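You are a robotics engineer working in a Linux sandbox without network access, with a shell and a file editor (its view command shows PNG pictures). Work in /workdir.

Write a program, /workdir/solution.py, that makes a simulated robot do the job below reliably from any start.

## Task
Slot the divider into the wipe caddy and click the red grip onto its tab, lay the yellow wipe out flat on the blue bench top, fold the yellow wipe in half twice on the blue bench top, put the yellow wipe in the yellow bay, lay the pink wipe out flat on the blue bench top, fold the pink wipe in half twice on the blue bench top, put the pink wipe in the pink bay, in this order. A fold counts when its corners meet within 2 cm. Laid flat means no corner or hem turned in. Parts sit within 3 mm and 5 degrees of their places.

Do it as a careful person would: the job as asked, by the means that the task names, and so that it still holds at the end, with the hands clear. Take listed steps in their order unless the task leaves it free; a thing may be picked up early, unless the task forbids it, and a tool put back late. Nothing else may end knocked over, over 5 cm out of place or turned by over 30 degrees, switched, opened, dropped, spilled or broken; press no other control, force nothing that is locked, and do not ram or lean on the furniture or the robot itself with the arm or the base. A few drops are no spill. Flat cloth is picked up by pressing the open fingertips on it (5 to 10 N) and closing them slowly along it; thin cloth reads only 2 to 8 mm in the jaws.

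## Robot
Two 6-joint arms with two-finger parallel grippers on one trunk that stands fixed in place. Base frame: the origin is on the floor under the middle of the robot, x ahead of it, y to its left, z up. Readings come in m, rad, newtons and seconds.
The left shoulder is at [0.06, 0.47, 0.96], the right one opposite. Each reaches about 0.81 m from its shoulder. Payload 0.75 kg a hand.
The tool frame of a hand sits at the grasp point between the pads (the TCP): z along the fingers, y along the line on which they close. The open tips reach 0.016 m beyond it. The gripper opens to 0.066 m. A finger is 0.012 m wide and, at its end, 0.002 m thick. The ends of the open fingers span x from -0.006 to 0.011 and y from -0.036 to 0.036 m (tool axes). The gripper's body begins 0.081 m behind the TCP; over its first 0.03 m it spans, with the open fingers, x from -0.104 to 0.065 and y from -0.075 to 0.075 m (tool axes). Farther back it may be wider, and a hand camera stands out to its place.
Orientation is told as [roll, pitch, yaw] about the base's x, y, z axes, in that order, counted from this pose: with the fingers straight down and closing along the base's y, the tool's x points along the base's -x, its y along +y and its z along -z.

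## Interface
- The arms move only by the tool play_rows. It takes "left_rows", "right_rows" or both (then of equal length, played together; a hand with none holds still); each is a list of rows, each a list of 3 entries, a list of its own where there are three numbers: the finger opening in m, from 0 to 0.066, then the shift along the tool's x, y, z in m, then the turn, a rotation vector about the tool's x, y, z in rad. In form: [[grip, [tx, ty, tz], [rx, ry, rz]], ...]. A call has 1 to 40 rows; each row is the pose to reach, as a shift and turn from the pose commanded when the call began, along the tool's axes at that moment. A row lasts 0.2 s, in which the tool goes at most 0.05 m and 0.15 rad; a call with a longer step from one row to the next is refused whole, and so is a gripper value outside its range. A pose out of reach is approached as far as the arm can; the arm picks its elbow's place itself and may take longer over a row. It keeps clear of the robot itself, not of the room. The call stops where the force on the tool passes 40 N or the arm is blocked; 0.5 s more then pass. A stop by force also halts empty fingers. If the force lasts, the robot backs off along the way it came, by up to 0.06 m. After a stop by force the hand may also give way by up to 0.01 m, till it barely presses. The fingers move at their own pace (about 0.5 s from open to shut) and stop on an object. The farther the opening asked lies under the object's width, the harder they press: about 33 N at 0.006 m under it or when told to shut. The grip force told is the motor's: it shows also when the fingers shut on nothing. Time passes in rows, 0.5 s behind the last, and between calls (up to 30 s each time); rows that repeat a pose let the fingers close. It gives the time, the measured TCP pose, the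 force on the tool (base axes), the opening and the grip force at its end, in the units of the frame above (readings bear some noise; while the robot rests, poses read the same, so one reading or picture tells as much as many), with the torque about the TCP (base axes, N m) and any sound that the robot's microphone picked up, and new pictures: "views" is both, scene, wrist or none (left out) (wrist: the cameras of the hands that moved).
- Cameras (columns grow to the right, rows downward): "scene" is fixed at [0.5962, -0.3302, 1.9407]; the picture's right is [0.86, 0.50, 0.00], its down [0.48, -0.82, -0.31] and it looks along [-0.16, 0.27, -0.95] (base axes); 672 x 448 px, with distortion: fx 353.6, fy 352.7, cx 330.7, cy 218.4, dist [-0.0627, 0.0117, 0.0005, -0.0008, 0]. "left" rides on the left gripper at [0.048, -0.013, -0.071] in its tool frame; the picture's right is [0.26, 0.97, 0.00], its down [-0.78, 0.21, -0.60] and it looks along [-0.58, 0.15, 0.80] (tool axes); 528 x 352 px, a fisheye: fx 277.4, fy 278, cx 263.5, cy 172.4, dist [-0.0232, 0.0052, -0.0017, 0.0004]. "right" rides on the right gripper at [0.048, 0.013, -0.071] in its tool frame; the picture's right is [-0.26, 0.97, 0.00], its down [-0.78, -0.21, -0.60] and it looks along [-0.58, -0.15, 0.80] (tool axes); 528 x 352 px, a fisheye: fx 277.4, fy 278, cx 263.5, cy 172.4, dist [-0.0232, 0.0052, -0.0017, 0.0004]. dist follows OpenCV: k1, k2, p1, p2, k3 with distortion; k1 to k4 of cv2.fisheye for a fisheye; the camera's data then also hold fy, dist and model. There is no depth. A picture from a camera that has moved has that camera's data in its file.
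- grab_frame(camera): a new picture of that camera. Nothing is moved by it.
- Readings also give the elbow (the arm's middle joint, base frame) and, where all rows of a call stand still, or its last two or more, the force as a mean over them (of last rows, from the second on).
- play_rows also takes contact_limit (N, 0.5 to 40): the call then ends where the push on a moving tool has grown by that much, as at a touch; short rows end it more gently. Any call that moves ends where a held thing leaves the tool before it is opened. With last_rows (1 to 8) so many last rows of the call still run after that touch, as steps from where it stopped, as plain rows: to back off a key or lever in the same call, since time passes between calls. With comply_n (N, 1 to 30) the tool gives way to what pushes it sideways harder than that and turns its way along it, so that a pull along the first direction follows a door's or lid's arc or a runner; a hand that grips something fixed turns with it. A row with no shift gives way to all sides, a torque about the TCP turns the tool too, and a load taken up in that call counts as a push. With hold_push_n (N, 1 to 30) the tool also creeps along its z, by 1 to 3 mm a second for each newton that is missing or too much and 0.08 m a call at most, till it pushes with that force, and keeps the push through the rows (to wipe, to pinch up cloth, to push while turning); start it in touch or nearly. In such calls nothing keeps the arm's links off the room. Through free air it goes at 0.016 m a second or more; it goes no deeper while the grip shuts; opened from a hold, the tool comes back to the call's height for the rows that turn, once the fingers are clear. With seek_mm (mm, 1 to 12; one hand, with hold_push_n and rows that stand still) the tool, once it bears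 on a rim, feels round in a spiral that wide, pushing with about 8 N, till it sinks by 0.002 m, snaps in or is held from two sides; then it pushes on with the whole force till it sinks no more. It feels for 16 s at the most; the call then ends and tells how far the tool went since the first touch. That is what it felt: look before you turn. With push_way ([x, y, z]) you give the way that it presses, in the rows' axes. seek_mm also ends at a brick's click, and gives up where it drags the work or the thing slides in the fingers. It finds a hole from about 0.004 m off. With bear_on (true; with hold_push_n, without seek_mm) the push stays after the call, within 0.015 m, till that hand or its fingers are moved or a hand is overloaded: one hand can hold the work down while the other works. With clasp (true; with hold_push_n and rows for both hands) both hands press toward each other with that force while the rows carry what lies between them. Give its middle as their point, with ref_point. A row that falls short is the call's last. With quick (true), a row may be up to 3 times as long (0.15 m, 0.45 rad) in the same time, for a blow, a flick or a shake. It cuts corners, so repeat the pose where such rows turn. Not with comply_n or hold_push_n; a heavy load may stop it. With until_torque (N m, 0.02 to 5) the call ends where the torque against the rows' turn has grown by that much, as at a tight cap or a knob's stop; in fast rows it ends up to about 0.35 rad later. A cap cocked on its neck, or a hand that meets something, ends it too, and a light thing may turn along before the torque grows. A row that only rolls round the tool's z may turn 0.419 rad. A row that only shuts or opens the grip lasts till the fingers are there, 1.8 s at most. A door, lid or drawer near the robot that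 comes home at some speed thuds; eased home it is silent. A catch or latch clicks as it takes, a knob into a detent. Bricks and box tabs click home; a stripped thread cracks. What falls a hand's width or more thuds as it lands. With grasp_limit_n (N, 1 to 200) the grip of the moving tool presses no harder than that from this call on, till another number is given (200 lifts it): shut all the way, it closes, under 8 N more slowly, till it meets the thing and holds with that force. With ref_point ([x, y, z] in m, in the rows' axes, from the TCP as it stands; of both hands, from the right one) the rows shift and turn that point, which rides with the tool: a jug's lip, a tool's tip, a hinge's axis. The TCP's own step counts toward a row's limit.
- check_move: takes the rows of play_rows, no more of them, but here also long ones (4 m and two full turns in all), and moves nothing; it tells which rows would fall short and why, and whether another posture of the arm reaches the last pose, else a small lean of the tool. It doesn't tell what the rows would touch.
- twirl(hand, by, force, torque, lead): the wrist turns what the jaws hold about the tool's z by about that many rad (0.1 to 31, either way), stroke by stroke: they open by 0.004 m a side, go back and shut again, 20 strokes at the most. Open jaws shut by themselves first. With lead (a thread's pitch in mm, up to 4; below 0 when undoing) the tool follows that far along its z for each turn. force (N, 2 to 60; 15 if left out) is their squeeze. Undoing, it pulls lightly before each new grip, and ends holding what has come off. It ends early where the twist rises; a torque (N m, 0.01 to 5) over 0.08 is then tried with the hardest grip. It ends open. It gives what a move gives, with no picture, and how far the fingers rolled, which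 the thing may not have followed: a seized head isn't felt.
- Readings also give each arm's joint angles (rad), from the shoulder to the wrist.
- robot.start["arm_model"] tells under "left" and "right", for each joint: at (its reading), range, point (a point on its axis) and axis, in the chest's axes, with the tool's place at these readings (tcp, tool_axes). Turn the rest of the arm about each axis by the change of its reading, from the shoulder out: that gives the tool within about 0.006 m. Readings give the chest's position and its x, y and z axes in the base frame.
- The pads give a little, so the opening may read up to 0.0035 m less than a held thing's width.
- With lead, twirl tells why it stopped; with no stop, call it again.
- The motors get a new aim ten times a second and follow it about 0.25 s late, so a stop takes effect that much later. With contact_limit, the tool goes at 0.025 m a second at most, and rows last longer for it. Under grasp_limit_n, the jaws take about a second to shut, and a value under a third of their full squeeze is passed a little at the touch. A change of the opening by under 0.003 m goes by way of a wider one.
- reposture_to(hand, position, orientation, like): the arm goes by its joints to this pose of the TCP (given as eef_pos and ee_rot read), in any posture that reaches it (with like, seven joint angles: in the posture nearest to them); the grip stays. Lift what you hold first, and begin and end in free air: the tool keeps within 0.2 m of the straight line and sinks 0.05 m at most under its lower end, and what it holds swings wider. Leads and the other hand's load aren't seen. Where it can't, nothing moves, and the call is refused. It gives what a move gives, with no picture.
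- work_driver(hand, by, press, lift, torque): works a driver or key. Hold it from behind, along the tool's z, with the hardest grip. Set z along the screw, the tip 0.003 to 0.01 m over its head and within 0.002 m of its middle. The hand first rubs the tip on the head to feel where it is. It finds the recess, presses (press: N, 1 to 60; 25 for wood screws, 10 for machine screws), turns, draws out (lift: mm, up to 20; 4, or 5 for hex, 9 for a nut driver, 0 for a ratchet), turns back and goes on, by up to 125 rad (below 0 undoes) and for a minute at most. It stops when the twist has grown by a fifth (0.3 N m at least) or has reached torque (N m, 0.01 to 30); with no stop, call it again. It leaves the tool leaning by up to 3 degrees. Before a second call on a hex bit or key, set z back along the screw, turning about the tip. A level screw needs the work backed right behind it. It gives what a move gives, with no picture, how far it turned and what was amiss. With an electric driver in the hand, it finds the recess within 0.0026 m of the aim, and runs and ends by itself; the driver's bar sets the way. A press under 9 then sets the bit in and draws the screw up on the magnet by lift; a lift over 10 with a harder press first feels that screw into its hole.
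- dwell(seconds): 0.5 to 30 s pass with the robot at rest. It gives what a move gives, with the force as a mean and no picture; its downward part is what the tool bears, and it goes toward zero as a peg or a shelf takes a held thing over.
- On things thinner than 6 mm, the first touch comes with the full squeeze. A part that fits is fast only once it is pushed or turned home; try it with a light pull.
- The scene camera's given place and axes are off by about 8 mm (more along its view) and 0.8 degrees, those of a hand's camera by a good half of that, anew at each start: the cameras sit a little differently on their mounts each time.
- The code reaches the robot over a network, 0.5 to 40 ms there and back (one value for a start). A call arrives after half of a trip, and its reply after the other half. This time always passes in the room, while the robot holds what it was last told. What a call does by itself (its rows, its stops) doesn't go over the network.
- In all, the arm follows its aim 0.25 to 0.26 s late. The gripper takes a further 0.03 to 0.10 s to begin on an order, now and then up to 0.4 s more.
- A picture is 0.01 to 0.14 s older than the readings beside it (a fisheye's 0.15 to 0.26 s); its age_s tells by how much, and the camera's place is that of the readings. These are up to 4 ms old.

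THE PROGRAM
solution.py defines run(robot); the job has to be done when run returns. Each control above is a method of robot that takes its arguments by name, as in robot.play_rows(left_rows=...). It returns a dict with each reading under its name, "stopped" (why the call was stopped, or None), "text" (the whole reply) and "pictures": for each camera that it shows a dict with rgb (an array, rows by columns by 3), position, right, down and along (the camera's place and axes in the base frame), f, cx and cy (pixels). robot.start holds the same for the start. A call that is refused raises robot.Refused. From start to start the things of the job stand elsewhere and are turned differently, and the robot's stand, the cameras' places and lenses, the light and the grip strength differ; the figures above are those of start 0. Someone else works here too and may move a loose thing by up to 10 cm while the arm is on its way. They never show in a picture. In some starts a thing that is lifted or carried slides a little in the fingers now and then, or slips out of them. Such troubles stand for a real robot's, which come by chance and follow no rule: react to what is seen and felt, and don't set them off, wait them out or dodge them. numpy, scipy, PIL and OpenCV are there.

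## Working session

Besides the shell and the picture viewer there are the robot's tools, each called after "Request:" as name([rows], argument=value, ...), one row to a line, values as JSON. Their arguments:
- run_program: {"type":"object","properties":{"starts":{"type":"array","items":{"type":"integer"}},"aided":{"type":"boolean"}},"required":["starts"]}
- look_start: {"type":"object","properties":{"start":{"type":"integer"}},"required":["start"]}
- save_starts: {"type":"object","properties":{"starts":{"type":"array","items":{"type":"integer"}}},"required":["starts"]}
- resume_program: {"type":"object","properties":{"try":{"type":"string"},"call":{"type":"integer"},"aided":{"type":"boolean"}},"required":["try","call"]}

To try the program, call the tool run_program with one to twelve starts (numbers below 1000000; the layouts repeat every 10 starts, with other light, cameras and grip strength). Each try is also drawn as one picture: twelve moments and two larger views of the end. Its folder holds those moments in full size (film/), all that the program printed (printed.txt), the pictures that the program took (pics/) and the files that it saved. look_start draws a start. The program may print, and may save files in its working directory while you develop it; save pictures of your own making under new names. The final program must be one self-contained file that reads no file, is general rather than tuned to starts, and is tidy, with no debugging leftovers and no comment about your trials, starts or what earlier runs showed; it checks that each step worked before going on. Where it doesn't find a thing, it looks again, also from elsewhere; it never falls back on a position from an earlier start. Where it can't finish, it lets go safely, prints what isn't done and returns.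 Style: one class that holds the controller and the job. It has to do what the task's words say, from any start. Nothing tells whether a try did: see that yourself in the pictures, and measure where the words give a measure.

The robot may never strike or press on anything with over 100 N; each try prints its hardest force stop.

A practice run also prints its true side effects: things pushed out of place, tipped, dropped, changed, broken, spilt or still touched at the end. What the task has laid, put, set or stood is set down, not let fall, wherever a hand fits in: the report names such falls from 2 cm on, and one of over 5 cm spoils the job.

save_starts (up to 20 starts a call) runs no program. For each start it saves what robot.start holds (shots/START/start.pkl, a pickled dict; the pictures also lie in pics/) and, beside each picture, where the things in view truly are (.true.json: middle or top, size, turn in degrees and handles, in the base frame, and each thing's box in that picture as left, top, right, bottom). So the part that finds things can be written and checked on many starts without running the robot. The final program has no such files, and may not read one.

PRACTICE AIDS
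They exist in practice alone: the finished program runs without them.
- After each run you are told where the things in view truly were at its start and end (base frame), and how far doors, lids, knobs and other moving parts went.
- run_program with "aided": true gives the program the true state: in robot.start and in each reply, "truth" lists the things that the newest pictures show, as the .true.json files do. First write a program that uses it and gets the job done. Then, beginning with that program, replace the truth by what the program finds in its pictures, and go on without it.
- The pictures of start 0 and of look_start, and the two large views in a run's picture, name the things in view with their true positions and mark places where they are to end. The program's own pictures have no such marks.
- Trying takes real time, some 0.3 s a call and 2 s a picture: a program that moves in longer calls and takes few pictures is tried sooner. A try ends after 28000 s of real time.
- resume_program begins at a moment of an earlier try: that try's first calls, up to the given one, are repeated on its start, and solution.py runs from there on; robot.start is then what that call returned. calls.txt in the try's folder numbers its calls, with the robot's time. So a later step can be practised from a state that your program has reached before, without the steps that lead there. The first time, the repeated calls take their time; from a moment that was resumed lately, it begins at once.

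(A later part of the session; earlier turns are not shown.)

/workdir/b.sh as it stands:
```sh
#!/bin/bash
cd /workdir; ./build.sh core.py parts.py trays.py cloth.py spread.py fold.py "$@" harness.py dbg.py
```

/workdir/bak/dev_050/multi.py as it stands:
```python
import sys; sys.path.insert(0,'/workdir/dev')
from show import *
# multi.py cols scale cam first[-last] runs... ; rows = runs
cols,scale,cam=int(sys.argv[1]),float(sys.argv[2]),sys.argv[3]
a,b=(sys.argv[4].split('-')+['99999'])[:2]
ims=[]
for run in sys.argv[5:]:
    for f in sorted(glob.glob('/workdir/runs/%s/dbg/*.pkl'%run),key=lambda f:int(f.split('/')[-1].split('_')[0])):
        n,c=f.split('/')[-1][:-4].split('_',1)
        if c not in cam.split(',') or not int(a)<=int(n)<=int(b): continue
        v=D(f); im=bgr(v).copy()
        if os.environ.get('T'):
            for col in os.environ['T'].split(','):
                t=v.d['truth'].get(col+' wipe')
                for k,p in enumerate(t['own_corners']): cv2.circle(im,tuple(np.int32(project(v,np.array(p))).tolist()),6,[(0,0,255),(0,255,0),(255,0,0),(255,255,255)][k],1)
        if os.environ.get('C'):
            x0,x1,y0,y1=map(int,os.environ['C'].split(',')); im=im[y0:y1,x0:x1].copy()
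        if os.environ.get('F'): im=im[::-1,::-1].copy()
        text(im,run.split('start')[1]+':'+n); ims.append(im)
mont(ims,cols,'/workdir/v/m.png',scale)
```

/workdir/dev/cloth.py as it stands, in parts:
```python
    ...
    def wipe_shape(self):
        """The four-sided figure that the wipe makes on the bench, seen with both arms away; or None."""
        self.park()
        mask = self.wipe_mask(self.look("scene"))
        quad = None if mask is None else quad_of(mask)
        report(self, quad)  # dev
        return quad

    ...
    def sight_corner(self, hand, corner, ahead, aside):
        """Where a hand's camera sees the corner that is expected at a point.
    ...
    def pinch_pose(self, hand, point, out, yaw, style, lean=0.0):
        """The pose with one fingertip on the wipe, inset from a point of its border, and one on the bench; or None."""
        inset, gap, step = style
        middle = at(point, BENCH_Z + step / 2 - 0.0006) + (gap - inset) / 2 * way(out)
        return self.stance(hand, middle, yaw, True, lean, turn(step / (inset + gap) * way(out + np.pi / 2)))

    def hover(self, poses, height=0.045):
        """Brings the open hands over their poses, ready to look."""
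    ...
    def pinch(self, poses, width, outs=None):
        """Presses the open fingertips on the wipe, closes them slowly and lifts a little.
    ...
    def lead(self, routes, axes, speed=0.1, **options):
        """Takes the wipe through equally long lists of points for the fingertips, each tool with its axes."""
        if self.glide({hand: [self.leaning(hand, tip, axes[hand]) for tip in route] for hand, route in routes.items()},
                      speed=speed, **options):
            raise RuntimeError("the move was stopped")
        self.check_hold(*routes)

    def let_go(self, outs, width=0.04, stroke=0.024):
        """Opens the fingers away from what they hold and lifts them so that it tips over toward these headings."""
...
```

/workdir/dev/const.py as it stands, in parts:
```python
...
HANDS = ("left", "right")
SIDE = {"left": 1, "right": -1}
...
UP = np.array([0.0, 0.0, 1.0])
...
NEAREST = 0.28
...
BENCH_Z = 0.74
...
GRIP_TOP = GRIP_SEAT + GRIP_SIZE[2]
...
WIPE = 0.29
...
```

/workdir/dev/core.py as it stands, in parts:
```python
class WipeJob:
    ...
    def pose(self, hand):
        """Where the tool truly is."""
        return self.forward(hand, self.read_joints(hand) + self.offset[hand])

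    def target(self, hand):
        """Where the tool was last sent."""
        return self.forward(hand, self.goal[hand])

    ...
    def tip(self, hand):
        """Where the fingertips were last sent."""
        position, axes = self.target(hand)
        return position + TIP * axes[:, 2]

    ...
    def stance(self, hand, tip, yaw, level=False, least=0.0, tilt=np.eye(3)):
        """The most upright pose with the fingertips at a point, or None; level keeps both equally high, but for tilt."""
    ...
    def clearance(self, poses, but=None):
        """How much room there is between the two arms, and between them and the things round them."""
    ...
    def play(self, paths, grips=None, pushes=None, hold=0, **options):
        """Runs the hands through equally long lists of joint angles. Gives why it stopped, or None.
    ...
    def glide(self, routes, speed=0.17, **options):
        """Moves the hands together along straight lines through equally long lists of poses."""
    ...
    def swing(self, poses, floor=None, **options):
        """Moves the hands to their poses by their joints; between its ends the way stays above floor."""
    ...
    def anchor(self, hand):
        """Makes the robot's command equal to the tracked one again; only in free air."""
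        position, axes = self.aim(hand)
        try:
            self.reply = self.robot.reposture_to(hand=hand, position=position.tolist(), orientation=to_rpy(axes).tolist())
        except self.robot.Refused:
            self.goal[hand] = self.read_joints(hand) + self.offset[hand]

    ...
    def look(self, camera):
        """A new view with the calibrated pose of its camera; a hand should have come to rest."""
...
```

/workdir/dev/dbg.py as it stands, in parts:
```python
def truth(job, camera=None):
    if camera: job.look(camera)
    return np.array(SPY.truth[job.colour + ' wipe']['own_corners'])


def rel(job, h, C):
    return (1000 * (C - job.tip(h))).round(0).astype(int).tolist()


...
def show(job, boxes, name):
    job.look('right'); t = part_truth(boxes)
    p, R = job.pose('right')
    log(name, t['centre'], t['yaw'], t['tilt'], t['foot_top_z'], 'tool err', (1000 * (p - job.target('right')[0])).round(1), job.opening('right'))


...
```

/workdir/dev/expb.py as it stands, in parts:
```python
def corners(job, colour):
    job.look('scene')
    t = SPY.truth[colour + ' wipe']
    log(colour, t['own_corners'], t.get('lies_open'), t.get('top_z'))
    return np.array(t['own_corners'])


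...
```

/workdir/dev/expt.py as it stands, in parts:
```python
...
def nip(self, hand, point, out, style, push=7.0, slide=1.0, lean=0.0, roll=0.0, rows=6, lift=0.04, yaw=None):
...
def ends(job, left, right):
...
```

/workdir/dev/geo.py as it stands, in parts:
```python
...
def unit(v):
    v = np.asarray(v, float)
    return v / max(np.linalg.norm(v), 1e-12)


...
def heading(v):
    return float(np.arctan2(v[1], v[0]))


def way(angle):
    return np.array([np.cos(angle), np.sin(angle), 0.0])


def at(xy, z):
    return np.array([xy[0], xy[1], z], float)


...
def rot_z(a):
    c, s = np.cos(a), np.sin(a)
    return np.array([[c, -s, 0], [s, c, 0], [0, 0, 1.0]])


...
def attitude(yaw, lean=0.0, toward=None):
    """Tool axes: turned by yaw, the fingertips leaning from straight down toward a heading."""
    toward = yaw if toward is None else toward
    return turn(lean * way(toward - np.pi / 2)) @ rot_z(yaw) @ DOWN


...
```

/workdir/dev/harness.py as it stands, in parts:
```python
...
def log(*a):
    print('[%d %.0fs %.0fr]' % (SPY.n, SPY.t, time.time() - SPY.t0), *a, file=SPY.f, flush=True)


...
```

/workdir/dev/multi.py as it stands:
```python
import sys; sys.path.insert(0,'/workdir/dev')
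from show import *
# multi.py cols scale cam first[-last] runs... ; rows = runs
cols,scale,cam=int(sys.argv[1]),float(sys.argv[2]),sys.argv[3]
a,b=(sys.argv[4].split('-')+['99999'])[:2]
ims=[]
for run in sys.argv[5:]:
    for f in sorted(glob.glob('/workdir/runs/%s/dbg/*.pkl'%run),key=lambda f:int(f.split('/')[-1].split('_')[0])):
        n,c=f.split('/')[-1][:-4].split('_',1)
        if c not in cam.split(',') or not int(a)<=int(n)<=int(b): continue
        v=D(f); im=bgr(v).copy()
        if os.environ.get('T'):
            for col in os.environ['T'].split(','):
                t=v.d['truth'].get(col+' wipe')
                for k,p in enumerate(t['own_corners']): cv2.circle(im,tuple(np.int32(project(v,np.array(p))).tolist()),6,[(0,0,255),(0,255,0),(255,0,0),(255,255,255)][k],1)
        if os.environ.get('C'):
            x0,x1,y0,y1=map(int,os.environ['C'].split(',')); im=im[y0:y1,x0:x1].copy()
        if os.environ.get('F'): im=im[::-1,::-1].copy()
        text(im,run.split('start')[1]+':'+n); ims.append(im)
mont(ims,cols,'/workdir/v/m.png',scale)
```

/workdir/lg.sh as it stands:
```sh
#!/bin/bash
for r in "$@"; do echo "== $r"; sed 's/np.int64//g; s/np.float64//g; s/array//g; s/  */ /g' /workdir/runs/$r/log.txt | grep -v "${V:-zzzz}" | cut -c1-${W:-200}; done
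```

Request:
resume_program(try="057_start1", call=122, aided=true)

```text
start 1: the program ran to its end; ended at 252 s after 19 calls; force stops 0; side effects: wp pink tub was pushed out of place; picture: runs/061_start1/film.png
truly, at the start (base frame, m): divider middle [0.543, -0.45, 0.779], turned 6.0 degrees; red grip middle [0.417, -0.503, 0.751], turned -1.0 degrees; yellow wipe middle [0.339, 0.402, 0.763], its own corners [[0.313, 0.513, 0.745], [0.333, 0.418, 0.745], [0.443, 0.306, 0.77], [0.256, 0.418, 0.745]], 28% lying open; blue bench top top [0.51, 0.05, 0.74], turned -90.0 degrees; yellow bay top [0.355, -0.25, 0.744], turned -90.0 degrees; pink wipe middle [0.567, 0.41, 0.758], its own corners [[0.59, 0.487, 0.741], [0.525, 0.414, 0.741], [0.534, 0.272, 0.744], [0.682, 0.458, 0.741]], 32% lying open; pink bay top [0.555, -0.25, 0.744], turned -90.0 degrees; wipe caddy middle [0.455, -0.25, 0.76], turned -90.0 degrees; white wash tray middle [0.343, 0.409, 0.752], turned -81.0 degrees; black wash tray middle [0.498, 0.059, 0.752], turned -142.0 degrees
truly, at the end (base frame, m): divider middle [0.543, -0.45, 0.779], turned 6.0 degrees; red grip middle [0.417, -0.503, 0.751], turned -1.0 degrees; yellow wipe middle [0.429, 0.013, 0.743], its own corners [[0.499, 0.136, 0.755], [0.508, -0.118, 0.742], [0.509, -0.119, 0.741], [0.497, 0.143, 0.741]], 48% lying open; blue bench top top [0.51, 0.05, 0.74], turned -90.0 degrees; yellow bay top [0.354, -0.201, 0.745], turned -90.0 degrees; pink wipe middle [0.567, 0.41, 0.758], its own corners [[0.59, 0.487, 0.741], [0.525, 0.414, 0.741], [0.534, 0.272, 0.744], [0.682, 0.458, 0.741]], 32% lying open; pink bay top [0.554, -0.203, 0.745], turned -90.0 degrees; wipe caddy middle [0.454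, -0.203, 0.761], turned -90.0 degrees; black wash tray middle [0.709, 0.058, 0.752], turned -90.0 degrees; white wash tray middle [0.343, 0.409, 0.752], turned -81.0 degrees; divider rest middle [0.543, -0.45, 0.752], turned 6.0 degrees
```

```bash
cd /workdir; cat > cmd.txt <<'E'
ends(job, dict(style=(0.03,0.008,0.004),aside=0,skew=0.785), dict(style=(0.04,0.008,0.004),aside=0,skew=0.785))
E
```

```text
(no output)
```

Request:
resume_program(try="057_start1", call=122, aided=true)

```text
start 1: the program ran to its end; ended at 252 s after 19 calls; force stops 0; side effects: wp pink tub was pushed out of place; picture: runs/062_start1/film.png
truly, at the start (base frame, m): divider middle [0.543, -0.45, 0.779], turned 6.0 degrees; red grip middle [0.417, -0.503, 0.751], turned -1.0 degrees; yellow wipe middle [0.339, 0.402, 0.763], its own corners [[0.313, 0.513, 0.745], [0.333, 0.418, 0.745], [0.443, 0.306, 0.77], [0.256, 0.418, 0.745]], 28% lying open; blue bench top top [0.51, 0.05, 0.74], turned -90.0 degrees; yellow bay top [0.355, -0.25, 0.744], turned -90.0 degrees; pink wipe middle [0.567, 0.41, 0.758], its own corners [[0.59, 0.487, 0.741], [0.525, 0.414, 0.741], [0.534, 0.272, 0.744], [0.682, 0.458, 0.741]], 32% lying open; pink bay top [0.555, -0.25, 0.744], turned -90.0 degrees; wipe caddy middle [0.455, -0.25, 0.76], turned -90.0 degrees; white wash tray middle [0.343, 0.409, 0.752], turned -81.0 degrees; black wash tray middle [0.498, 0.059, 0.752], turned -142.0 degrees
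truly, at the end (base frame, m): divider middle [0.543, -0.45, 0.779], turned 6.0 degrees; red grip middle [0.417, -0.503, 0.751], turned -1.0 degrees; yellow wipe middle [0.423, 0.006, 0.743], its own corners [[0.486, 0.148, 0.756], [0.474, -0.102, 0.743], [0.495, -0.109, 0.741], [0.482, 0.15, 0.748]], 49% lying open; blue bench top top [0.51, 0.05, 0.74], turned -90.0 degrees; yellow bay top [0.419, -0.287, 0.746], turned -47.0 degrees; pink wipe middle [0.567, 0.41, 0.758], its own corners [[0.59, 0.487, 0.741], [0.525, 0.414, 0.741], [0.534, 0.272, 0.744], [0.682, 0.458, 0.741]], 32% lying open; pink bay top [0.564, -0.15, 0.746], turned -47.0 degrees; wipe caddy middle [0.491, -0.219, 0.762], turned -47.0 degrees; black wash tray middle [0.711, 0.061, 0.752], turned -91.0 degrees; white wash tray middle [0.343, 0.409, 0.752], turned -81.0 degrees; divider rest middle [0.543, -0.45, 0.752], turned 6.0 degrees
```

```bash
cd /workdir; cat > cmd.txt <<'E'
ends(job, dict(style=(0.03,0.008,0.004),roll=0.4,rows=10), dict(style=(0.03,0.008,0.004),push=13,rows=10))
E
```

```text
(no output)
```

Request:
resume_program(try="057_start1", call=122, aided=true)

```text
start 1: the program ran to its end; ended at 254 s after 19 calls; force stops 0; side effects: wp pink tub was pushed out of place; picture: runs/063_start1/film.png
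truly, at the start (base frame, m): divider middle [0.543, -0.45, 0.779], turned 6.0 degrees; red grip middle [0.417, -0.503, 0.751], turned -1.0 degrees; yellow wipe middle [0.339, 0.402, 0.763], its own corners [[0.313, 0.513, 0.745], [0.333, 0.418, 0.745], [0.443, 0.306, 0.77], [0.256, 0.418, 0.745]], 28% lying open; blue bench top top [0.51, 0.05, 0.74], turned -90.0 degrees; yellow bay top [0.355, -0.25, 0.744], turned -90.0 degrees; pink wipe middle [0.567, 0.41, 0.758], its own corners [[0.59, 0.487, 0.741], [0.525, 0.414, 0.741], [0.534, 0.272, 0.744], [0.682, 0.458, 0.741]], 32% lying open; pink bay top [0.555, -0.25, 0.744], turned -90.0 degrees; wipe caddy middle [0.455, -0.25, 0.76], turned -90.0 degrees; white wash tray middle [0.343, 0.409, 0.752], turned -81.0 degrees; black wash tray middle [0.498, 0.059, 0.752], turned -142.0 degrees
truly, at the end (base frame, m): divider middle [0.543, -0.45, 0.779], turned 6.0 degrees; red grip middle [0.417, -0.503, 0.751], turned -1.0 degrees; yellow wipe middle [0.426, 0.019, 0.743], its own corners [[0.497, 0.147, 0.755], [0.497, -0.122, 0.742], [0.5, -0.123, 0.741], [0.493, 0.154, 0.741]], 48% lying open; blue bench top top [0.51, 0.05, 0.74], turned -90.0 degrees; yellow bay top [0.353, -0.204, 0.745], turned -91.0 degrees; pink wipe middle [0.567, 0.41, 0.758], its own corners [[0.59, 0.487, 0.741], [0.525, 0.414, 0.741], [0.534, 0.272, 0.744], [0.682, 0.458, 0.741]], 32% lying open; pink bay top [0.553, -0.207, 0.745], turned -91.0 degrees; wipe caddy middle [0.453, -0.205, 0.761], turned -91.0 degrees; black wash tray middle [0.709, 0.058, 0.752], turned -90.0 degrees; white wash tray middle [0.343, 0.409, 0.752], turned -81.0 degrees; divider rest middle [0.543, -0.45, 0.752], turned 6.0 degrees
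```

```bash
cd /workdir; V='resumed' ./lg.sh 061_start1 062_start1 063_start1; C=110,420,100,352 T=yellow python3 dev/multi.py 6 1.0 right,left 0 061_start1 062_start1 063_start1
```

```text
== 061_start1
[130 237s 37r] left (0.032, 0.008, 0.004) push 7 slide 1 roll 0 rows 6 out 1.6: open 2.8 tip [-42. 1. 34.] low,top [[10, -19, -4], [3, -30, 24]]
[139 251s 69r] right (0.032, 0.008, 0.004) push 7 slide 1 roll 0 rows 6 out -1.6: open 12.8 tip [-37. -3. 25.] low,top [[7, 42, -19], [5, 40, -14]]
== 062_start1
[130 237s 35r] left (0.03, 0.008, 0.004) push 7 slide 1 roll 0 rows 6 out 0.8: open 2.4 tip [-40. 2. 34.] low,top [[0, -2, 8], [0, -2, 19]]
[139 251s 66r] right (0.04, 0.008, 0.004) push 7 slide 1 roll 0 rows 6 out -0.8: open 2.9 tip [-52. -7. 25.] low,top [[25, 33, -24], [9, 25, -7]]
== 063_start1
[130 238s 28r] left (0.03, 0.008, 0.004) push 7 slide 1 roll 0.4 rows 10 out 1.6: open 2.3 tip [-40. 1. 35.] low,top [[17, -17, -5], [-5, -36, 16]]
[139 252s 61r] right (0.03, 0.008, 0.004) push 13 slide 1 roll 0 rows 10 out -1.6: open 12.8 tip [-34. -3. 24.] low,top [[8, 33, -23], [5, 29, -14]]
```

View /workdir/v/m.png

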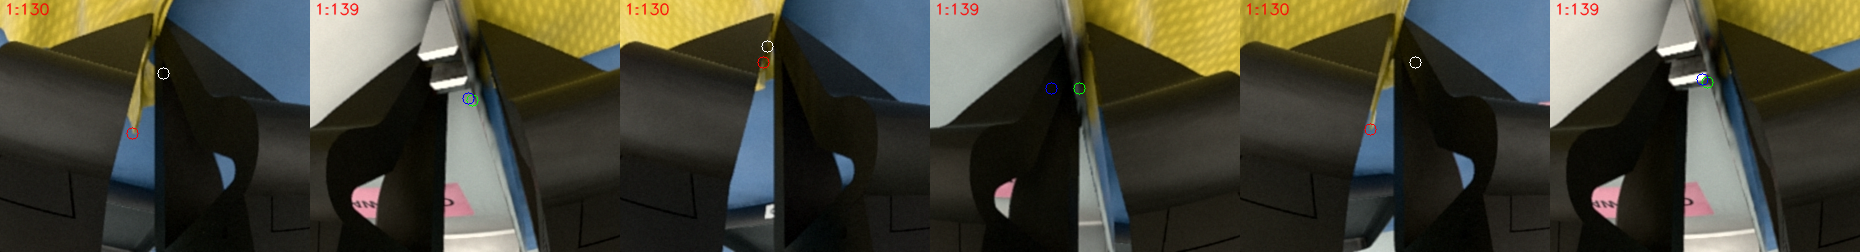

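```bash
cd /workdir; cat >> dev/expt.py <<'E'


def side_look(job, point, dist=0.24, yaw=0.75):
    ax = attitude(yaw, 1.1)
    job.swing({'right': (point + ax @ [0.06, 0.0, -dist], ax)}, hold=2)


def corner_fold(job, path, style=(0.03, 0.008, 0.004), turn_by=-np.pi / 2, speed=0.1):
    global FLAT_Z
    C = truth(job, 'scene'); FLAT_Z = C[:, 2]
    left = C[:, 1] > C[:, 1].mean()
    corner = np.array([C[left, 0].mean() + 0.002, C[left, 1].max() + 0.002, BENCH_Z])
    nip(job, 'left', corner, np.pi / 4, style, lift=0.02)
    ax = job.target('left')[1]; start = at(job.tip('left'), BENCH_Z)
    for k, (dx, dy, z, share) in enumerate(path):
        job.lead({'left': [start + [dx, dy, z]]}, {'left': rot_z(-turn_by * share) @ ax}, speed=speed, hold=1)
        job.look('scene'); job.look('left')
    C = truth(job); goal = C[~left].mean(0)
    out = way(-np.pi / 4)
    job.lead({'left': [at(goal, BENCH_Z + 0.04) - 0.014 * out - [0, -0.03, 0], at(goal, BENCH_Z + 0.02) - 0.014 * out]}, {'left': rot_z(-turn_by) @ ax}, speed=speed, hold=1)
    job.look('scene')
    job.let_go({'left': -np.pi / 4})
    job.anchor('left'); job.look('left'); job.wipe_shape()
E
./b.sh expt.py; cat > cmd.txt <<'E'
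corner_fold(job, [(0.0,0.03,0.07,0.1),(0.0,0.02,0.13,0.3),(0.0,-0.06,0.135,0.6),(0.0,-0.12,0.10,0.9)], turn_by=-np.pi/2)
E
```

```text
(no output)
```

Request:
resume_program(try="057_start1", call=122, aided=true)

```text
start 1: the program ran to its end; ended at 246 s after 23 calls; force stops 0; side effects: wp pink tub was pushed out of place; wp yellow is still touched; picture: runs/064_start1/film.png
truly, at the start (base frame, m): divider middle [0.543, -0.45, 0.779], turned 6.0 degrees; red grip middle [0.417, -0.503, 0.751], turned -1.0 degrees; yellow wipe middle [0.339, 0.402, 0.763], its own corners [[0.313, 0.513, 0.745], [0.333, 0.418, 0.745], [0.443, 0.306, 0.77], [0.256, 0.418, 0.745]], 28% lying open; blue bench top top [0.51, 0.05, 0.74], turned -90.0 degrees; yellow bay top [0.355, -0.25, 0.744], turned -90.0 degrees; pink wipe middle [0.567, 0.41, 0.758], its own corners [[0.59, 0.487, 0.741], [0.525, 0.414, 0.741], [0.534, 0.272, 0.744], [0.682, 0.458, 0.741]], 32% lying open; pink bay top [0.555, -0.25, 0.744], turned -90.0 degrees; wipe caddy middle [0.455, -0.25, 0.76], turned -90.0 degrees; white wash tray middle [0.343, 0.409, 0.752], turned -81.0 degrees; black wash tray middle [0.498, 0.059, 0.752], turned -142.0 degrees
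truly, at the end (base frame, m): divider middle [0.543, -0.45, 0.779], turned 6.0 degrees; red grip middle [0.417, -0.503, 0.751], turned -1.0 degrees; yellow wipe middle [0.459, -0.03, 0.747], its own corners [[0.533, -0.113, 0.743], [0.512, -0.106, 0.743], [0.513, -0.106, 0.741], [0.519, -0.102, 0.75]], 27% lying open; yellow bay top [0.355, -0.25, 0.744], turned -90.0 degrees; pink wipe middle [0.567, 0.41, 0.758], its own corners [[0.59, 0.487, 0.741], [0.525, 0.414, 0.741], [0.534, 0.272, 0.744], [0.682, 0.458, 0.741]], 32% lying open; pink bay top [0.555, -0.25, 0.744], turned -90.0 degrees; wipe caddy middle [0.455, -0.25, 0.76], turned -90.0 degrees; black wash tray middle [0.709, 0.058, 0.752], turned -90.0 degrees; divider rest middle [0.543, -0.45, 0.752], turned 6.0 degrees
```

```bash
cd /workdir; V='resumed' ./lg.sh 064_start1; C=250,520,130,330 T=yellow python3 dev/multi.py 4 1.5 scene 0 064_start1
```

```text
== 064_start1
[130 236s 30r] left (0.03, 0.008, 0.004) push 7 slide 1 roll 0 rows 6 out 0.8: open 2.4 tip [-35. 3. 14.] low,top [[-1, -3, 7], [-1, -1, 18]]
[145 246s 81r] Traceback (most recent call last):
 File "solution.py", line 1931, in run
 exec(open('/workdir/cmd.txt').read(), {**globals(), 'job': job, 'start': start})
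 ~~~~^^^^^^^^^^^^^^^^^^^^^^^^^^^^^^^^^^^^^^^^^^^^^^^^^^^^^^^^^^^^^^^^^^^^^^^^^^^^
 File "<string>", line 1, in <module>
 File "solution.py", line 1779, in corner_fold
 job.let_go({'left': -np.pi / 4})
 ~~~~~~~~~~^^^^^^^^^^^^^^^^^^^^^^
 File "solution.py", line 1372, in let_go
 self.glide({hand: [self.leaning(hand, tips[hand] + (width / 2 + ahead) * way(outs[hand]) + up * UP, axes[hand])
 ~~~~~~~~~~~~^^^^^^^^^^^^^^^^^^^^^^^^^^^^^^^^^^^^^^^^^^^^^^^^^^^^^^^^^^^^^^^^^^^^^^^^^^^^^^^^
 File "solution.py", line 1357, in leaning
 raise RuntimeError("the %s hand cannot reach" % hand)
RuntimeError: the left hand cannot reach
```

View /workdir/v/m.png

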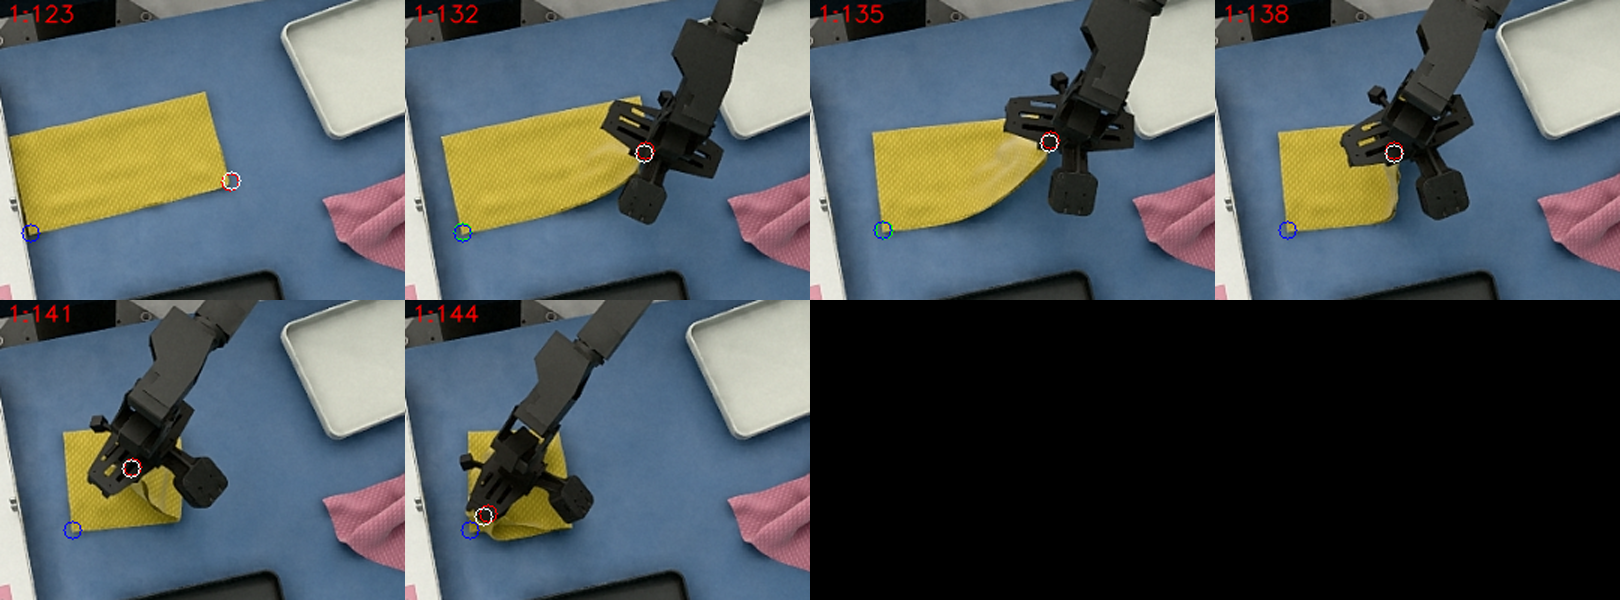

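```bash
cd /workdir; python3 - <<'E'
s=open('dev/expt.py').read()
s=s.replace("""    for k, (dx, dy, z, share) in enumerate(path):""","""    side_look(job, np.array([0.40, 0.06, BENCH_Z + 0.07]), 0.2, 1.0)
    for k, (dx, dy, z, share) in enumerate(path):""").replace("job.look('scene'); job.look('left')\n","job.look('right')\n").replace("""    job.look('scene')
    job.let_go({'left': -np.pi / 4})""","""    job.look('right')
    job.let_go({'left': -np.pi / 4}, 0.03, 0.012); job.look('right')""")
open('dev/expt.py','w').write(s)
E
./b.sh expt.py; cat > cmd.txt <<'E'
corner_fold(job, [(0.0,0.06,0.07,0.1),(0.0,0.09,0.14,0.3),(0.01,0.02,0.145,0.6),(0.01,-0.04,0.115,0.9),(0.01,-0.085,0.08,1)], turn_by=-np.pi/2)
E
```

```text
(no output)
```

Request:
resume_program(try="057_start1", call=122, aided=true)

```text
start 1: the program ran to its end; ended at 262 s after 28 calls; force stops 0; side effects: wp pink tub was pushed out of place; picture: runs/065_start1/film.png
truly, at the start (base frame, m): divider middle [0.543, -0.45, 0.779], turned 6.0 degrees; red grip middle [0.417, -0.503, 0.751], turned -1.0 degrees; yellow wipe middle [0.339, 0.402, 0.763], its own corners [[0.313, 0.513, 0.745], [0.333, 0.418, 0.745], [0.443, 0.306, 0.77], [0.256, 0.418, 0.745]], 28% lying open; blue bench top top [0.51, 0.05, 0.74], turned -90.0 degrees; yellow bay top [0.355, -0.25, 0.744], turned -90.0 degrees; pink wipe middle [0.567, 0.41, 0.758], its own corners [[0.59, 0.487, 0.741], [0.525, 0.414, 0.741], [0.534, 0.272, 0.744], [0.682, 0.458, 0.741]], 32% lying open; pink bay top [0.555, -0.25, 0.744], turned -90.0 degrees; wipe caddy middle [0.455, -0.25, 0.76], turned -90.0 degrees; white wash tray middle [0.343, 0.409, 0.752], turned -81.0 degrees; black wash tray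 middle [0.498, 0.059, 0.752], turned -142.0 degrees
truly, at the end (base frame, m): divider middle [0.543, -0.45, 0.779], turned 6.0 degrees; red grip middle [0.417, -0.503, 0.751], turned -1.0 degrees; yellow wipe middle [0.464, 0.057, 0.748], its own corners [[0.539, -0.02, 0.741], [0.519, -0.019, 0.743], [0.519, -0.02, 0.741], [0.53, -0.011, 0.748]], 27% lying open; blue bench top top [0.51, 0.05, 0.74], turned -90.0 degrees; yellow bay top [0.355, -0.25, 0.744], turned -90.0 degrees; pink wipe middle [0.567, 0.41, 0.758], its own corners [[0.59, 0.487, 0.741], [0.525, 0.414, 0.741], [0.534, 0.272, 0.744], [0.682, 0.458, 0.741]], 32% lying open; pink bay top [0.555, -0.25, 0.744], turned -90.0 degrees; white wash tray middle [0.343, 0.409, 0.752], turned -81.0 degrees; divider rest middle [0.543, -0.45, 0.752], turned 6.0 degrees
```

```bash
cd /workdir; V='resumed' ./lg.sh 065_start1; C=60,460,0,300 T=yellow python3 dev/multi.py 4 1.1 right,left 131 065_start1
```

```text
== 065_start1
[130 236s 29r] left (0.03, 0.008, 0.004) push 7 slide 1 roll 0 rows 6 out 0.8: open 2.4 tip [-35. 3. 14.] low,top [[-1, -3, 7], [-1, -3, 18]]
[150 262s 118r] STATE yellow [[539, -20, 1], [519, -19, 3], [519, -20, 1], [530, -11, 8]] open 0.27 top 46 sides [15, 20, 2, 16] xy 20 3d 20
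[150 262s 118r] QUAD ([[375, -2], [544, -25], [537, 127], [393, 130]], 'sides', [170, 152, 144, 133], 'gaps', [3, 7, 5, 5], 'bends', [1, 1, 2, 1])
[150 262s 118r] CHECKPOINT shape
```

View /workdir/v/m.png

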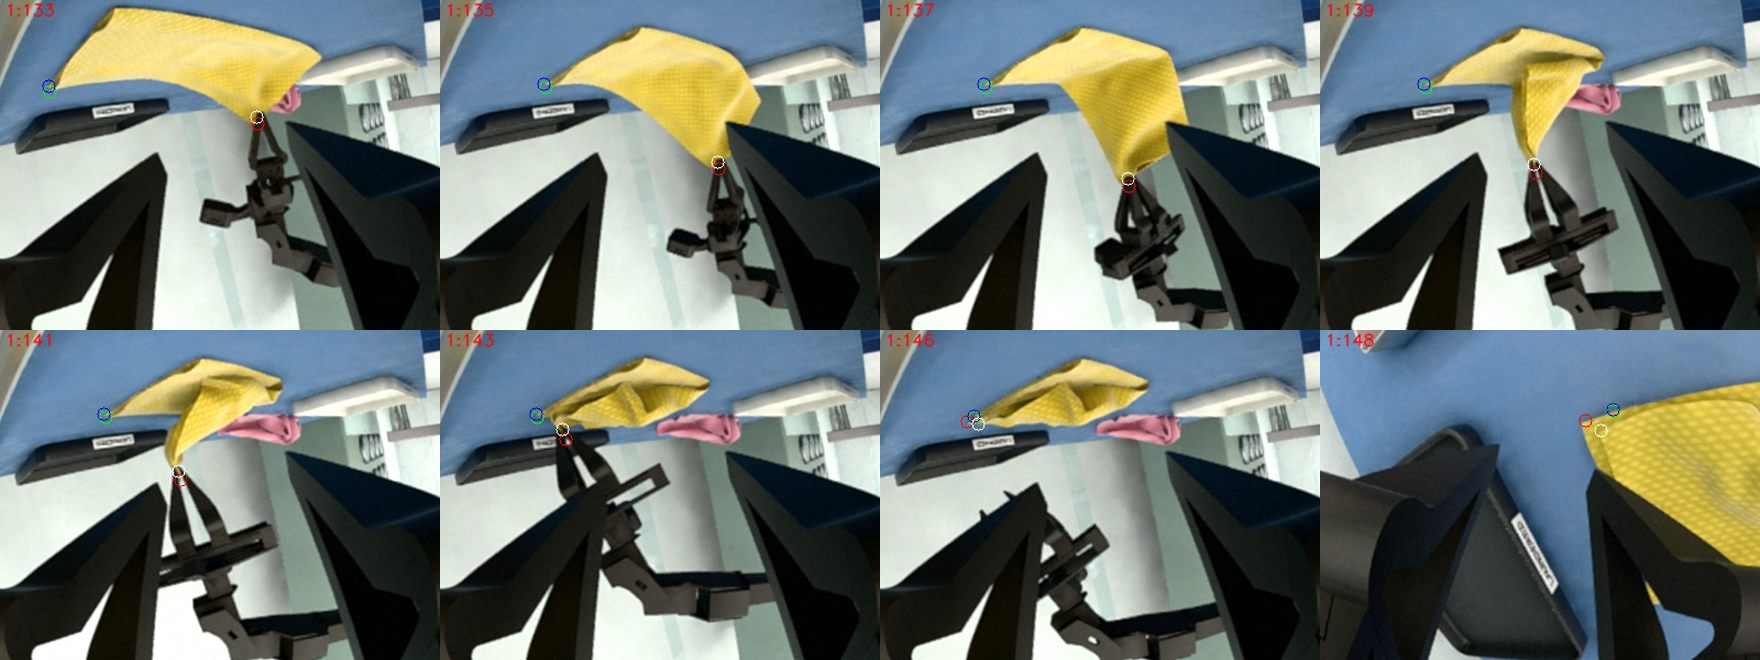

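```bash
cd /workdir; grep -n "def slide" -A28 dev/old/cloth_v2.py | head -60; cat dev/geo.py | sed -n 1,109p; python3 - <<'E'
exec(open('/workdir/dev/off.py').read())
E
cat dev/off.py
```

```text
125:    def slide(self, quad, middle, yaw, layers):
126-        """Presses on both ends of a strip and slides it over the bench until it lies at middle, its length along yaw."""
127-        centre = at(quad.corners.mean(0), BENCH_Z + layers * WIPE_THICKNESS)
128-        length = quad.corners[2:].mean(0) - quad.corners[:2].mean(0)
129-        routes = {hand: [] for hand in HANDS}
130-        for t in np.linspace(0, 1, 9):
131-            angle = heading(length) + t * wrap(yaw - heading(length))
132-            for hand in HANDS:
133-                tip = centre + t * (at(middle, centre[2]) - centre) + SIDE[hand] * (np.linalg.norm(length) / 2 - 0.03) * way(angle)
134-                routes[hand].append(self.stance(hand, tip, angle - SIDE[hand] * np.pi / 2, least=0.2))
135-        log('room', [self.clearance({h: routes[h][k] for h in HANDS}).round(3) for k in range(9)])
136-        self.hover({hand: routes[hand][0] for hand in HANDS}, grip=0.0)
137-        self.glide({hand: routes[hand][:1] for hand in HANDS}, speed=0.06)
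138-        self.play({hand: [self.goal[hand]] * 2 for hand in HANDS}, pushes=dict.fromkeys(HANDS, [2.5, 5.0]))
139-        self.glide({hand: routes[hand][1:] for hand in HANDS}, speed=0.07, pushes=dict.fromkeys(HANDS, 5.0), hold=1)
140-        for h in HANDS: self.look(h)
141-        self.glide({hand: [(self.target(hand)[0] + 0.08 * UP, self.target(hand)[1])] for hand in HANDS})


# ---------------------------------------------------------------- geometry

def unit(v):
    v = np.asarray(v, float)
    return v / max(np.linalg.norm(v), 1e-12)


def wrap(angle, period=2 * np.pi):
    return (angle + period / 2) % period - period / 2


def heading(v):
    return float(np.arctan2(v[1], v[0]))


def way(angle):
    return np.array([np.cos(angle), np.sin(angle), 0.0])


def at(xy, z):
    return np.array([xy[0], xy[1], z], float)


def between(rows, steps):
    """Rows of a table at fractional indices."""
    return np.stack([np.interp(steps, np.arange(len(rows)), column) for column in np.transpose(rows)], -1)


def turn(vector):
    return cv2.Rodrigues(np.asarray(vector, float))[0]


def turn_of(matrix):
    return Rotation.from_matrix(matrix).as_rotvec()


def rot_z(a):
    c, s = np.cos(a), np.sin(a)
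    return np.array([[c, -s, 0], [s, c, 0], [0, 0, 1.0]])


def rot_y(a):
    c, s = np.cos(a), np.sin(a)
    return np.array([[c, 0, s], [0, 1.0, 0], [-s, 0, c]])


def attitude(yaw, lean=0.0, toward=None):
    """Tool axes: turned by yaw, the fingertips leaning from straight down toward a heading."""
    toward = yaw if toward is None else toward
    return turn(lean * way(toward - np.pi / 2)) @ rot_z(yaw) @ DOWN


def from_rpy(angles):
    return Rotation.from_euler("xyz", angles).as_matrix() @ DOWN


def to_rpy(axes):
    return Rotation.from_matrix(axes @ DOWN).as_euler("xyz")


def camera_of(picture):
    """A picture's place and axes (columns: right, down, along)."""
    axes = np.column_stack([picture["right"], picture["down"], picture["along"]])
    u, _, vt = np.linalg.svd(axes)
    return np.array(picture["position"], float), u @ vt


def to_pixels(lens, local):
    """Pixels of points that are given in the camera's own axes."""
    local = np.asarray(local, float)
    x, y, z = local[..., 0], local[..., 1], local[..., 2]
    k = lens["dist"]
    if lens["model"] == "fisheye":
        r = np.hypot(x, y) + 1e-12
        t = np.arctan2(r, z)
        t2 = np.minimum(t * t, 2.5)
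        scale = t * (1 + t2 * (k[0] + t2 * (k[1] + t2 * (k[2] + t2 * k[3])))) / r
        u, v = x * scale, y * scale
    else:
        z = np.maximum(z, 1e-6)
        x, y = x / z, y / z
        r2 = np.minimum(x * x + y * y, 2.5)
        scale = 1 + r2 * (k[0] + r2 * (k[1] + r2 * k[4]))
        u = x * scale + 2 * k[2] * x * y + k[3] * (r2 + 2 * x * x)
        v = y * scale + k[2] * (r2 + 2 * y * y) + 2 * k[3] * x * y
    return np.stack([lens["f"] * u + lens["cx"], lens["fy"] * v + lens["cy"]], -1)


def to_rays(lens, pixels):
    """Unit rays of pixels, in the camera's own axes."""
    pixels = np.asarray(pixels, float)
    flat = pixels.reshape(-1, 2)
    k = np.asarray(lens["dist"], float)
    if lens["model"] == "fisheye":
        xy = (flat - [lens["cx"], lens["cy"]]) / [lens["f"], lens["fy"]]
        r = np.linalg.norm(xy, axis=1) + 1e-12
        t = r.copy()
        for _ in range(6):
            t2 = t * t
            t = r / (1 + t2 * (k[0] + t2 * (k[1] + t2 * (k[2] + t2 * k[3]))))
        rays = np.column_stack([xy * (np.sin(t) / r)[:, None], np.cos(t)])
    else:
        matrix = np.array([[lens["f"], 0, lens["cx"]], [0, lens["fy"], lens["cy"]], [0, 0, 1.0]])
        xy = cv2.undistortPoints(flat[:, None], matrix, k)[:, 0] if len(flat) else flat
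        rays = np.column_stack([xy, np.ones(len(xy))])
        rays /= np.linalg.norm(rays, axis=1, keepdims=True)
    return rays.reshape(pixels.shape[:-1] + (3,))
import sys; sys.path.insert(0,'/workdir/dev')
from show import *
exec(open('/workdir/solution.py').read())
def log(*a): print(*a)
def J(ck):
    job=WipeJob.__new__(WipeJob); job.__dict__.update(pickle.load(open('/workdir/runs/'+ck+'.pkl','rb'))[1]); return job
```

```bash
cd /workdir; cat >> dev/expt.py <<'E'


def turn_strip(self, strip, push=4.0):
    centre = at(strip.corners.mean(0), BENCH_Z + 0.002)
    length = heading(strip.corners[2:].mean(0) - strip.corners[:2].mean(0))
    goal = np.array([self.site[0] + 0.01 + WIPE / 2, max(self.wall + 0.16, 0.0), centre[2]])
    routes = {hand: [] for hand in HANDS}
    for t in np.linspace(0, 1, 9):
        angle = (1 - t) * length
        middle = centre + t * (goal - centre) + [0, max(self.wall + 0.175 - centre[1], 0) * np.sin(np.pi * t), 0]
        for hand in HANDS:
            routes[hand].append(self.stance(hand, middle + SIDE[hand] * 0.1 * way(angle), angle - SIDE[hand] * np.pi / 2, least=0.2))
    log('room', [self.clearance({h: routes[h][k] for h in HANDS}).round(3) for k in range(9)])
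    self.swing({hand: (routes[hand][0][0] + 0.045 * UP, routes[hand][0][1]) for hand in HANDS}, grips=dict.fromkeys(HANDS, 0.0), floor=GRIP_TOP + 0.04)
    self.glide({hand: routes[hand][:1] for hand in HANDS}, speed=0.06, pushes=dict.fromkeys(HANDS, 2.0), hold=1)
    log('down', {h: (1000 * (self.pose(h)[0] - routes[h][0][0])).round(1) for h in HANDS})
    self.play({hand: [self.goal[hand]] for hand in HANDS}, pushes=dict.fromkeys(HANDS, push))
    self.glide({hand: routes[hand][1:] for hand in HANDS}, speed=0.08, pushes=dict.fromkeys(HANDS, push), hold=1)
    log('slid', {h: (1000 * (self.pose(h)[0] - routes[h][-1][0])).round(1) for h in HANDS})
    for h in HANDS: self.look(h)
    self.glide({hand: [(self.target(hand)[0] + 0.08 * UP, self.target(hand)[1])] for hand in HANDS})
    return self.wipe_shape()
E
./b.sh expt.py; cat > cmd.txt <<'E'
turn_strip(job, job.wipe_shape())
E
```

```text
(no output)
```

Request:
resume_program(try="057_start1", call=122, aided=true)

```text
start 1: the program ran to its end; ended at 249 s after 11 calls; force stops 0; side effects: wp pink tub was pushed out of place; picture: runs/066_start1/film.png
truly, at the start (base frame, m): divider middle [0.543, -0.45, 0.779], turned 6.0 degrees; red grip middle [0.417, -0.503, 0.751], turned -1.0 degrees; yellow wipe middle [0.339, 0.402, 0.763], its own corners [[0.313, 0.513, 0.745], [0.333, 0.418, 0.745], [0.443, 0.306, 0.77], [0.256, 0.418, 0.745]], 28% lying open; blue bench top top [0.51, 0.05, 0.74], turned -90.0 degrees; yellow bay top [0.355, -0.25, 0.744], turned -90.0 degrees; pink wipe middle [0.567, 0.41, 0.758], its own corners [[0.59, 0.487, 0.741], [0.525, 0.414, 0.741], [0.534, 0.272, 0.744], [0.682, 0.458, 0.741]], 32% lying open; pink bay top [0.555, -0.25, 0.744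], turned -90.0 degrees; wipe caddy middle [0.455, -0.25, 0.76], turned -90.0 degrees; white wash tray middle [0.343, 0.409, 0.752], turned -81.0 degrees; black wash tray middle [0.498, 0.059, 0.752], turned -142.0 degrees
truly, at the end (base frame, m): divider middle [0.543, -0.45, 0.779], turned 6.0 degrees; red grip middle [0.417, -0.503, 0.751], turned -1.0 degrees; yellow wipe middle [0.444, 0.008, 0.743], its own corners [[0.589, -0.053, 0.749], [0.301, -0.068, 0.745], [0.3, -0.068, 0.741], [0.593, -0.05, 0.744]], 51% lying open; blue bench top top [0.51, 0.05, 0.74], turned -90.0 degrees; yellow bay top [0.355, -0.25, 0.744], turned -90.0 degrees; pink wipe middle [0.567, 0.41, 0.758], its own corners [[0.59, 0.487, 0.741], [0.525, 0.414, 0.741], [0.534, 0.272, 0.744], [0.682, 0.458, 0.741]], 32% lying open; pink bay top [0.555, -0.25, 0.744], turned -90.0 degrees; white wash tray middle [0.343, 0.409, 0.752], turned -81.0 degrees; divider rest middle [0.543, -0.45, 0.752], turned 6.0 degrees
```

```bash
cd /workdir; V='resumed' ./lg.sh 066_start1; C=60,528,0,352 T=yellow python3 dev/multi.py 4 1.0 right,left,scene 0 066_start1
```

```text
== 066_start1
[123 225s 1r] STATE yellow [[487, 143, 10], [498, -146, 6], [498, -147, 1], [484, 147, 4]] open 0.51 top 10 sides [8, 289, 5, 294] xy 294 3d 294
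[123 225s 1r] QUAD ([[354, -154], [499, -153], [489, 144], [345, 140]], 'sides', [145, 298, 144, 294], 'gaps', [3, 3, 5, 2], 'bends', [1, 1, 1, 2])
[123 225s 1r] room [(0.003), (0.009), (0.021), (0.035), (0.049), (0.055), (0.05), (0.043), (0.034)]
[126 237s 14r] down {'left': ([-2.5, 1.4, -0.5]), 'right': ([ 0.3, -2.1, 0.5])}
[128 242s 36r] slid {'left': ([ 4.2, 6.1, -0.2]), 'right': ([ 7.2, -2.7, 1.8])}
[133 249s 49r] STATE yellow [[589, -53, 9], [301, -68, 5], [300, -68, 1], [593, -50, 4]] open 0.51 top 11 sides [7, 288, 4, 294] xy 294 3d 294
[133 249s 49r] QUAD ([[302, -71], [597, -59], [584, 86], [297, 74]], 'sides', [295, 145, 287, 145], 'gaps', [3, 8, 2, 2], 'bends', [2, 1, 2, 1])
[133 249s 49r] CHECKPOINT shape
```

View /workdir/v/m.png

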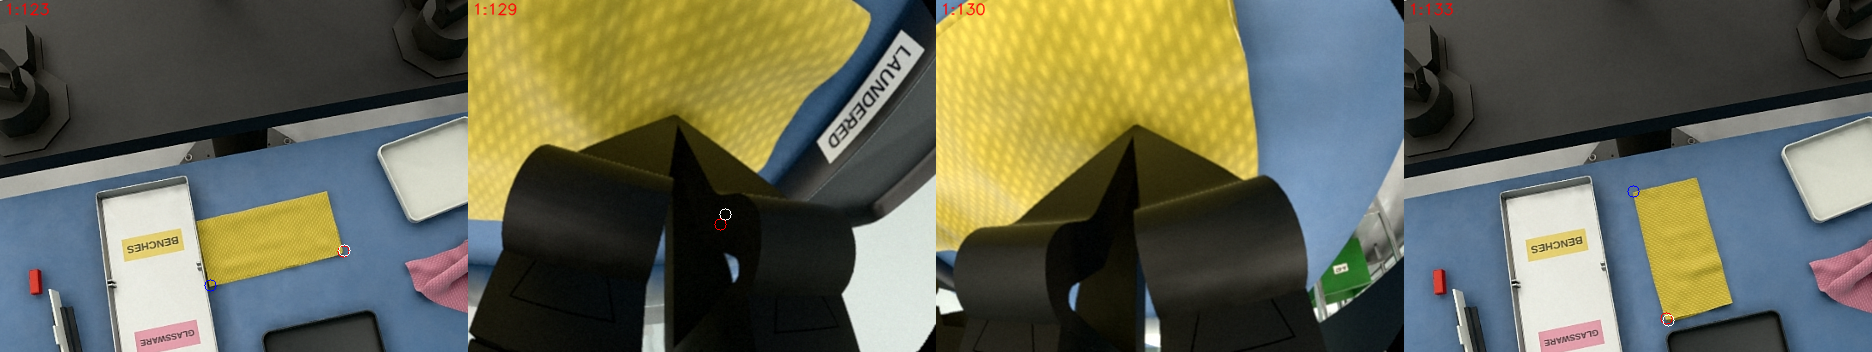

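```bash
cd /workdir; cat >> dev/expt.py <<'E'


def fold2(self, quad, lean=0.55, style=(0.03, 0.008, 0.004), skew=np.pi / 4, short=0.02, zend=0.02, opening=(0.03, 0.015)):
    near, far = {"right": 0, "left": 3}, {"right": 1, "left": 2}
    across = unit(quad.corners[3] - quad.corners[0])
    ahead = np.cross(across, UP)
    outs = {hand: heading(-ahead) - SIDE[hand] * skew for hand in HANDS}
    def pinch_at(hand, corner):
        return self.pinch_pose(hand, corner, outs[hand], outs[hand] + SIDE[hand] * np.pi / 2, style, lean)
    poses = {hand: pinch_at(hand, quad.corners[near[hand]]) for hand in HANDS}
    log('room', self.clearance(poses))
    self.hover(poses)
    poses = {hand: pinch_at(hand, self.sight_corner(hand, quad.corners[near[hand]], -ahead, SIDE[hand] * across)) for hand in HANDS}
    self.pinch(poses, style[0] + style[1], outs)
    for h in HANDS: self.look(h)
    log('held', rel(self, 'right', truth(self)))
    def axes(share):
        return {hand: rot_z(SIDE[hand] * 2 * skew * share) @ poses[hand][1] for hand in HANDS}
    tips = {hand: self.tip(hand) for hand in HANDS}
    back = min(tip[0] for tip in tips.values()) - NEAREST
    tops = {hand: at(tips[hand], BENCH_Z + 0.13) - back * ahead + SIDE[hand] * 0.004 * across for hand in HANDS}
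    self.lead({hand: [tops[hand]] for hand in HANDS}, axes(0.5), hold=2)
    log('room', self.clearance({h: self.target(h) for h in HANDS}))
    goals = {hand: tops[hand] + 0.205 * ahead + SIDE[hand] * 0.017 * across for hand in HANDS}
    for share, marks in ((0.9, ((0.135, 0.10), (0.085, 0.068))), (1.0, ((0.044, 0.04), (short * 0.707, zend)))):
        goals = {hand: self.sight_corner(hand, goals[hand], ahead, SIDE[hand] * across) for hand in HANDS}
        self.lead({hand: [at(goals[hand], BENCH_Z + z) - SIDE[hand] * 0.707 * short * across - d * ahead for d, z in marks] for hand in HANDS}, axes(share), speed=0.08, hold=2)
        log('room', self.clearance({h: self.target(h) for h in HANDS}))
    for h in HANDS: self.look(h)
    log('laid', rel(self, 'right', truth(self)), [(1000 * (self.pose(h)[0] - self.target(h)[0])).round() for h in HANDS])
    self.let_go({hand: heading(ahead) + SIDE[hand] * skew for hand in HANDS}, *opening)
    for hand in HANDS: self.anchor(hand); self.look(hand)
    return self.wipe_shape()
E
./b.sh expt.py; cat > cmd.txt <<'E'
fold2(job, job.wipe_shape())
E
```

```text
(no output)
```

Request:
resume_program(try="066_start1", call=133, aided=true)

```text
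start 1: the program ran to its end; ended at 265 s after 10 calls; force stops 0; side effects: wp pink tub was pushed out of place; wp yellow is still touched; picture: runs/067_start1/film.png
truly, at the start (base frame, m): divider middle [0.543, -0.45, 0.779], turned 6.0 degrees; red grip middle [0.417, -0.503, 0.751], turned -1.0 degrees; yellow wipe middle [0.339, 0.402, 0.763], its own corners [[0.313, 0.513, 0.745], [0.333, 0.418, 0.745], [0.443, 0.306, 0.77], [0.256, 0.418, 0.745]], 28% lying open; blue bench top top [0.51, 0.05, 0.74], turned -90.0 degrees; yellow bay top [0.355, -0.25, 0.744], turned -90.0 degrees; pink wipe middle [0.567, 0.41, 0.758], its own corners [[0.59, 0.487, 0.741], [0.525, 0.414, 0.741], [0.534, 0.272, 0.744], [0.682, 0.458, 0.741]], 32% lying open; pink bay top [0.555, -0.25, 0.744], turned -90.0 degrees; wipe caddy middle [0.455, -0.25, 0.76], turned -90.0 degrees; white wash tray middle [0.343, 0.409, 0.752], turned -81.0 degrees; black wash tray middle [0.498, 0.059, 0.752], turned -142.0 degrees
truly, at the end (base frame, m): divider middle [0.543, -0.45, 0.779], turned 6.0 degrees; red grip middle [0.417, -0.503, 0.751], turned -1.0 degrees; yellow wipe middle [0.444, 0.01, 0.743], its own corners [[0.588, -0.054, 0.749], [0.319, -0.046, 0.761], [0.319, -0.045, 0.748], [0.592, -0.051, 0.744]], 49% lying open; blue bench top top [0.51, 0.05, 0.74], turned -90.0 degrees; yellow bay top [0.355, -0.25, 0.744], turned -90.0 degrees; pink wipe middle [0.567, 0.41, 0.758], its own corners [[0.59, 0.487, 0.741], [0.525, 0.414, 0.741], [0.534, 0.272, 0.744], [0.682, 0.458, 0.741]], 32% lying open; pink bay top [0.555, -0.25, 0.744], turned -90.0 degrees; wipe caddy middle [0.455, -0.25, 0.76], turned -90.0 degrees; white wash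 tray middle [0.343, 0.409, 0.752], turned -81.0 degrees; black wash tray middle [0.709, 0.058, 0.752], turned -90.0 degrees
```

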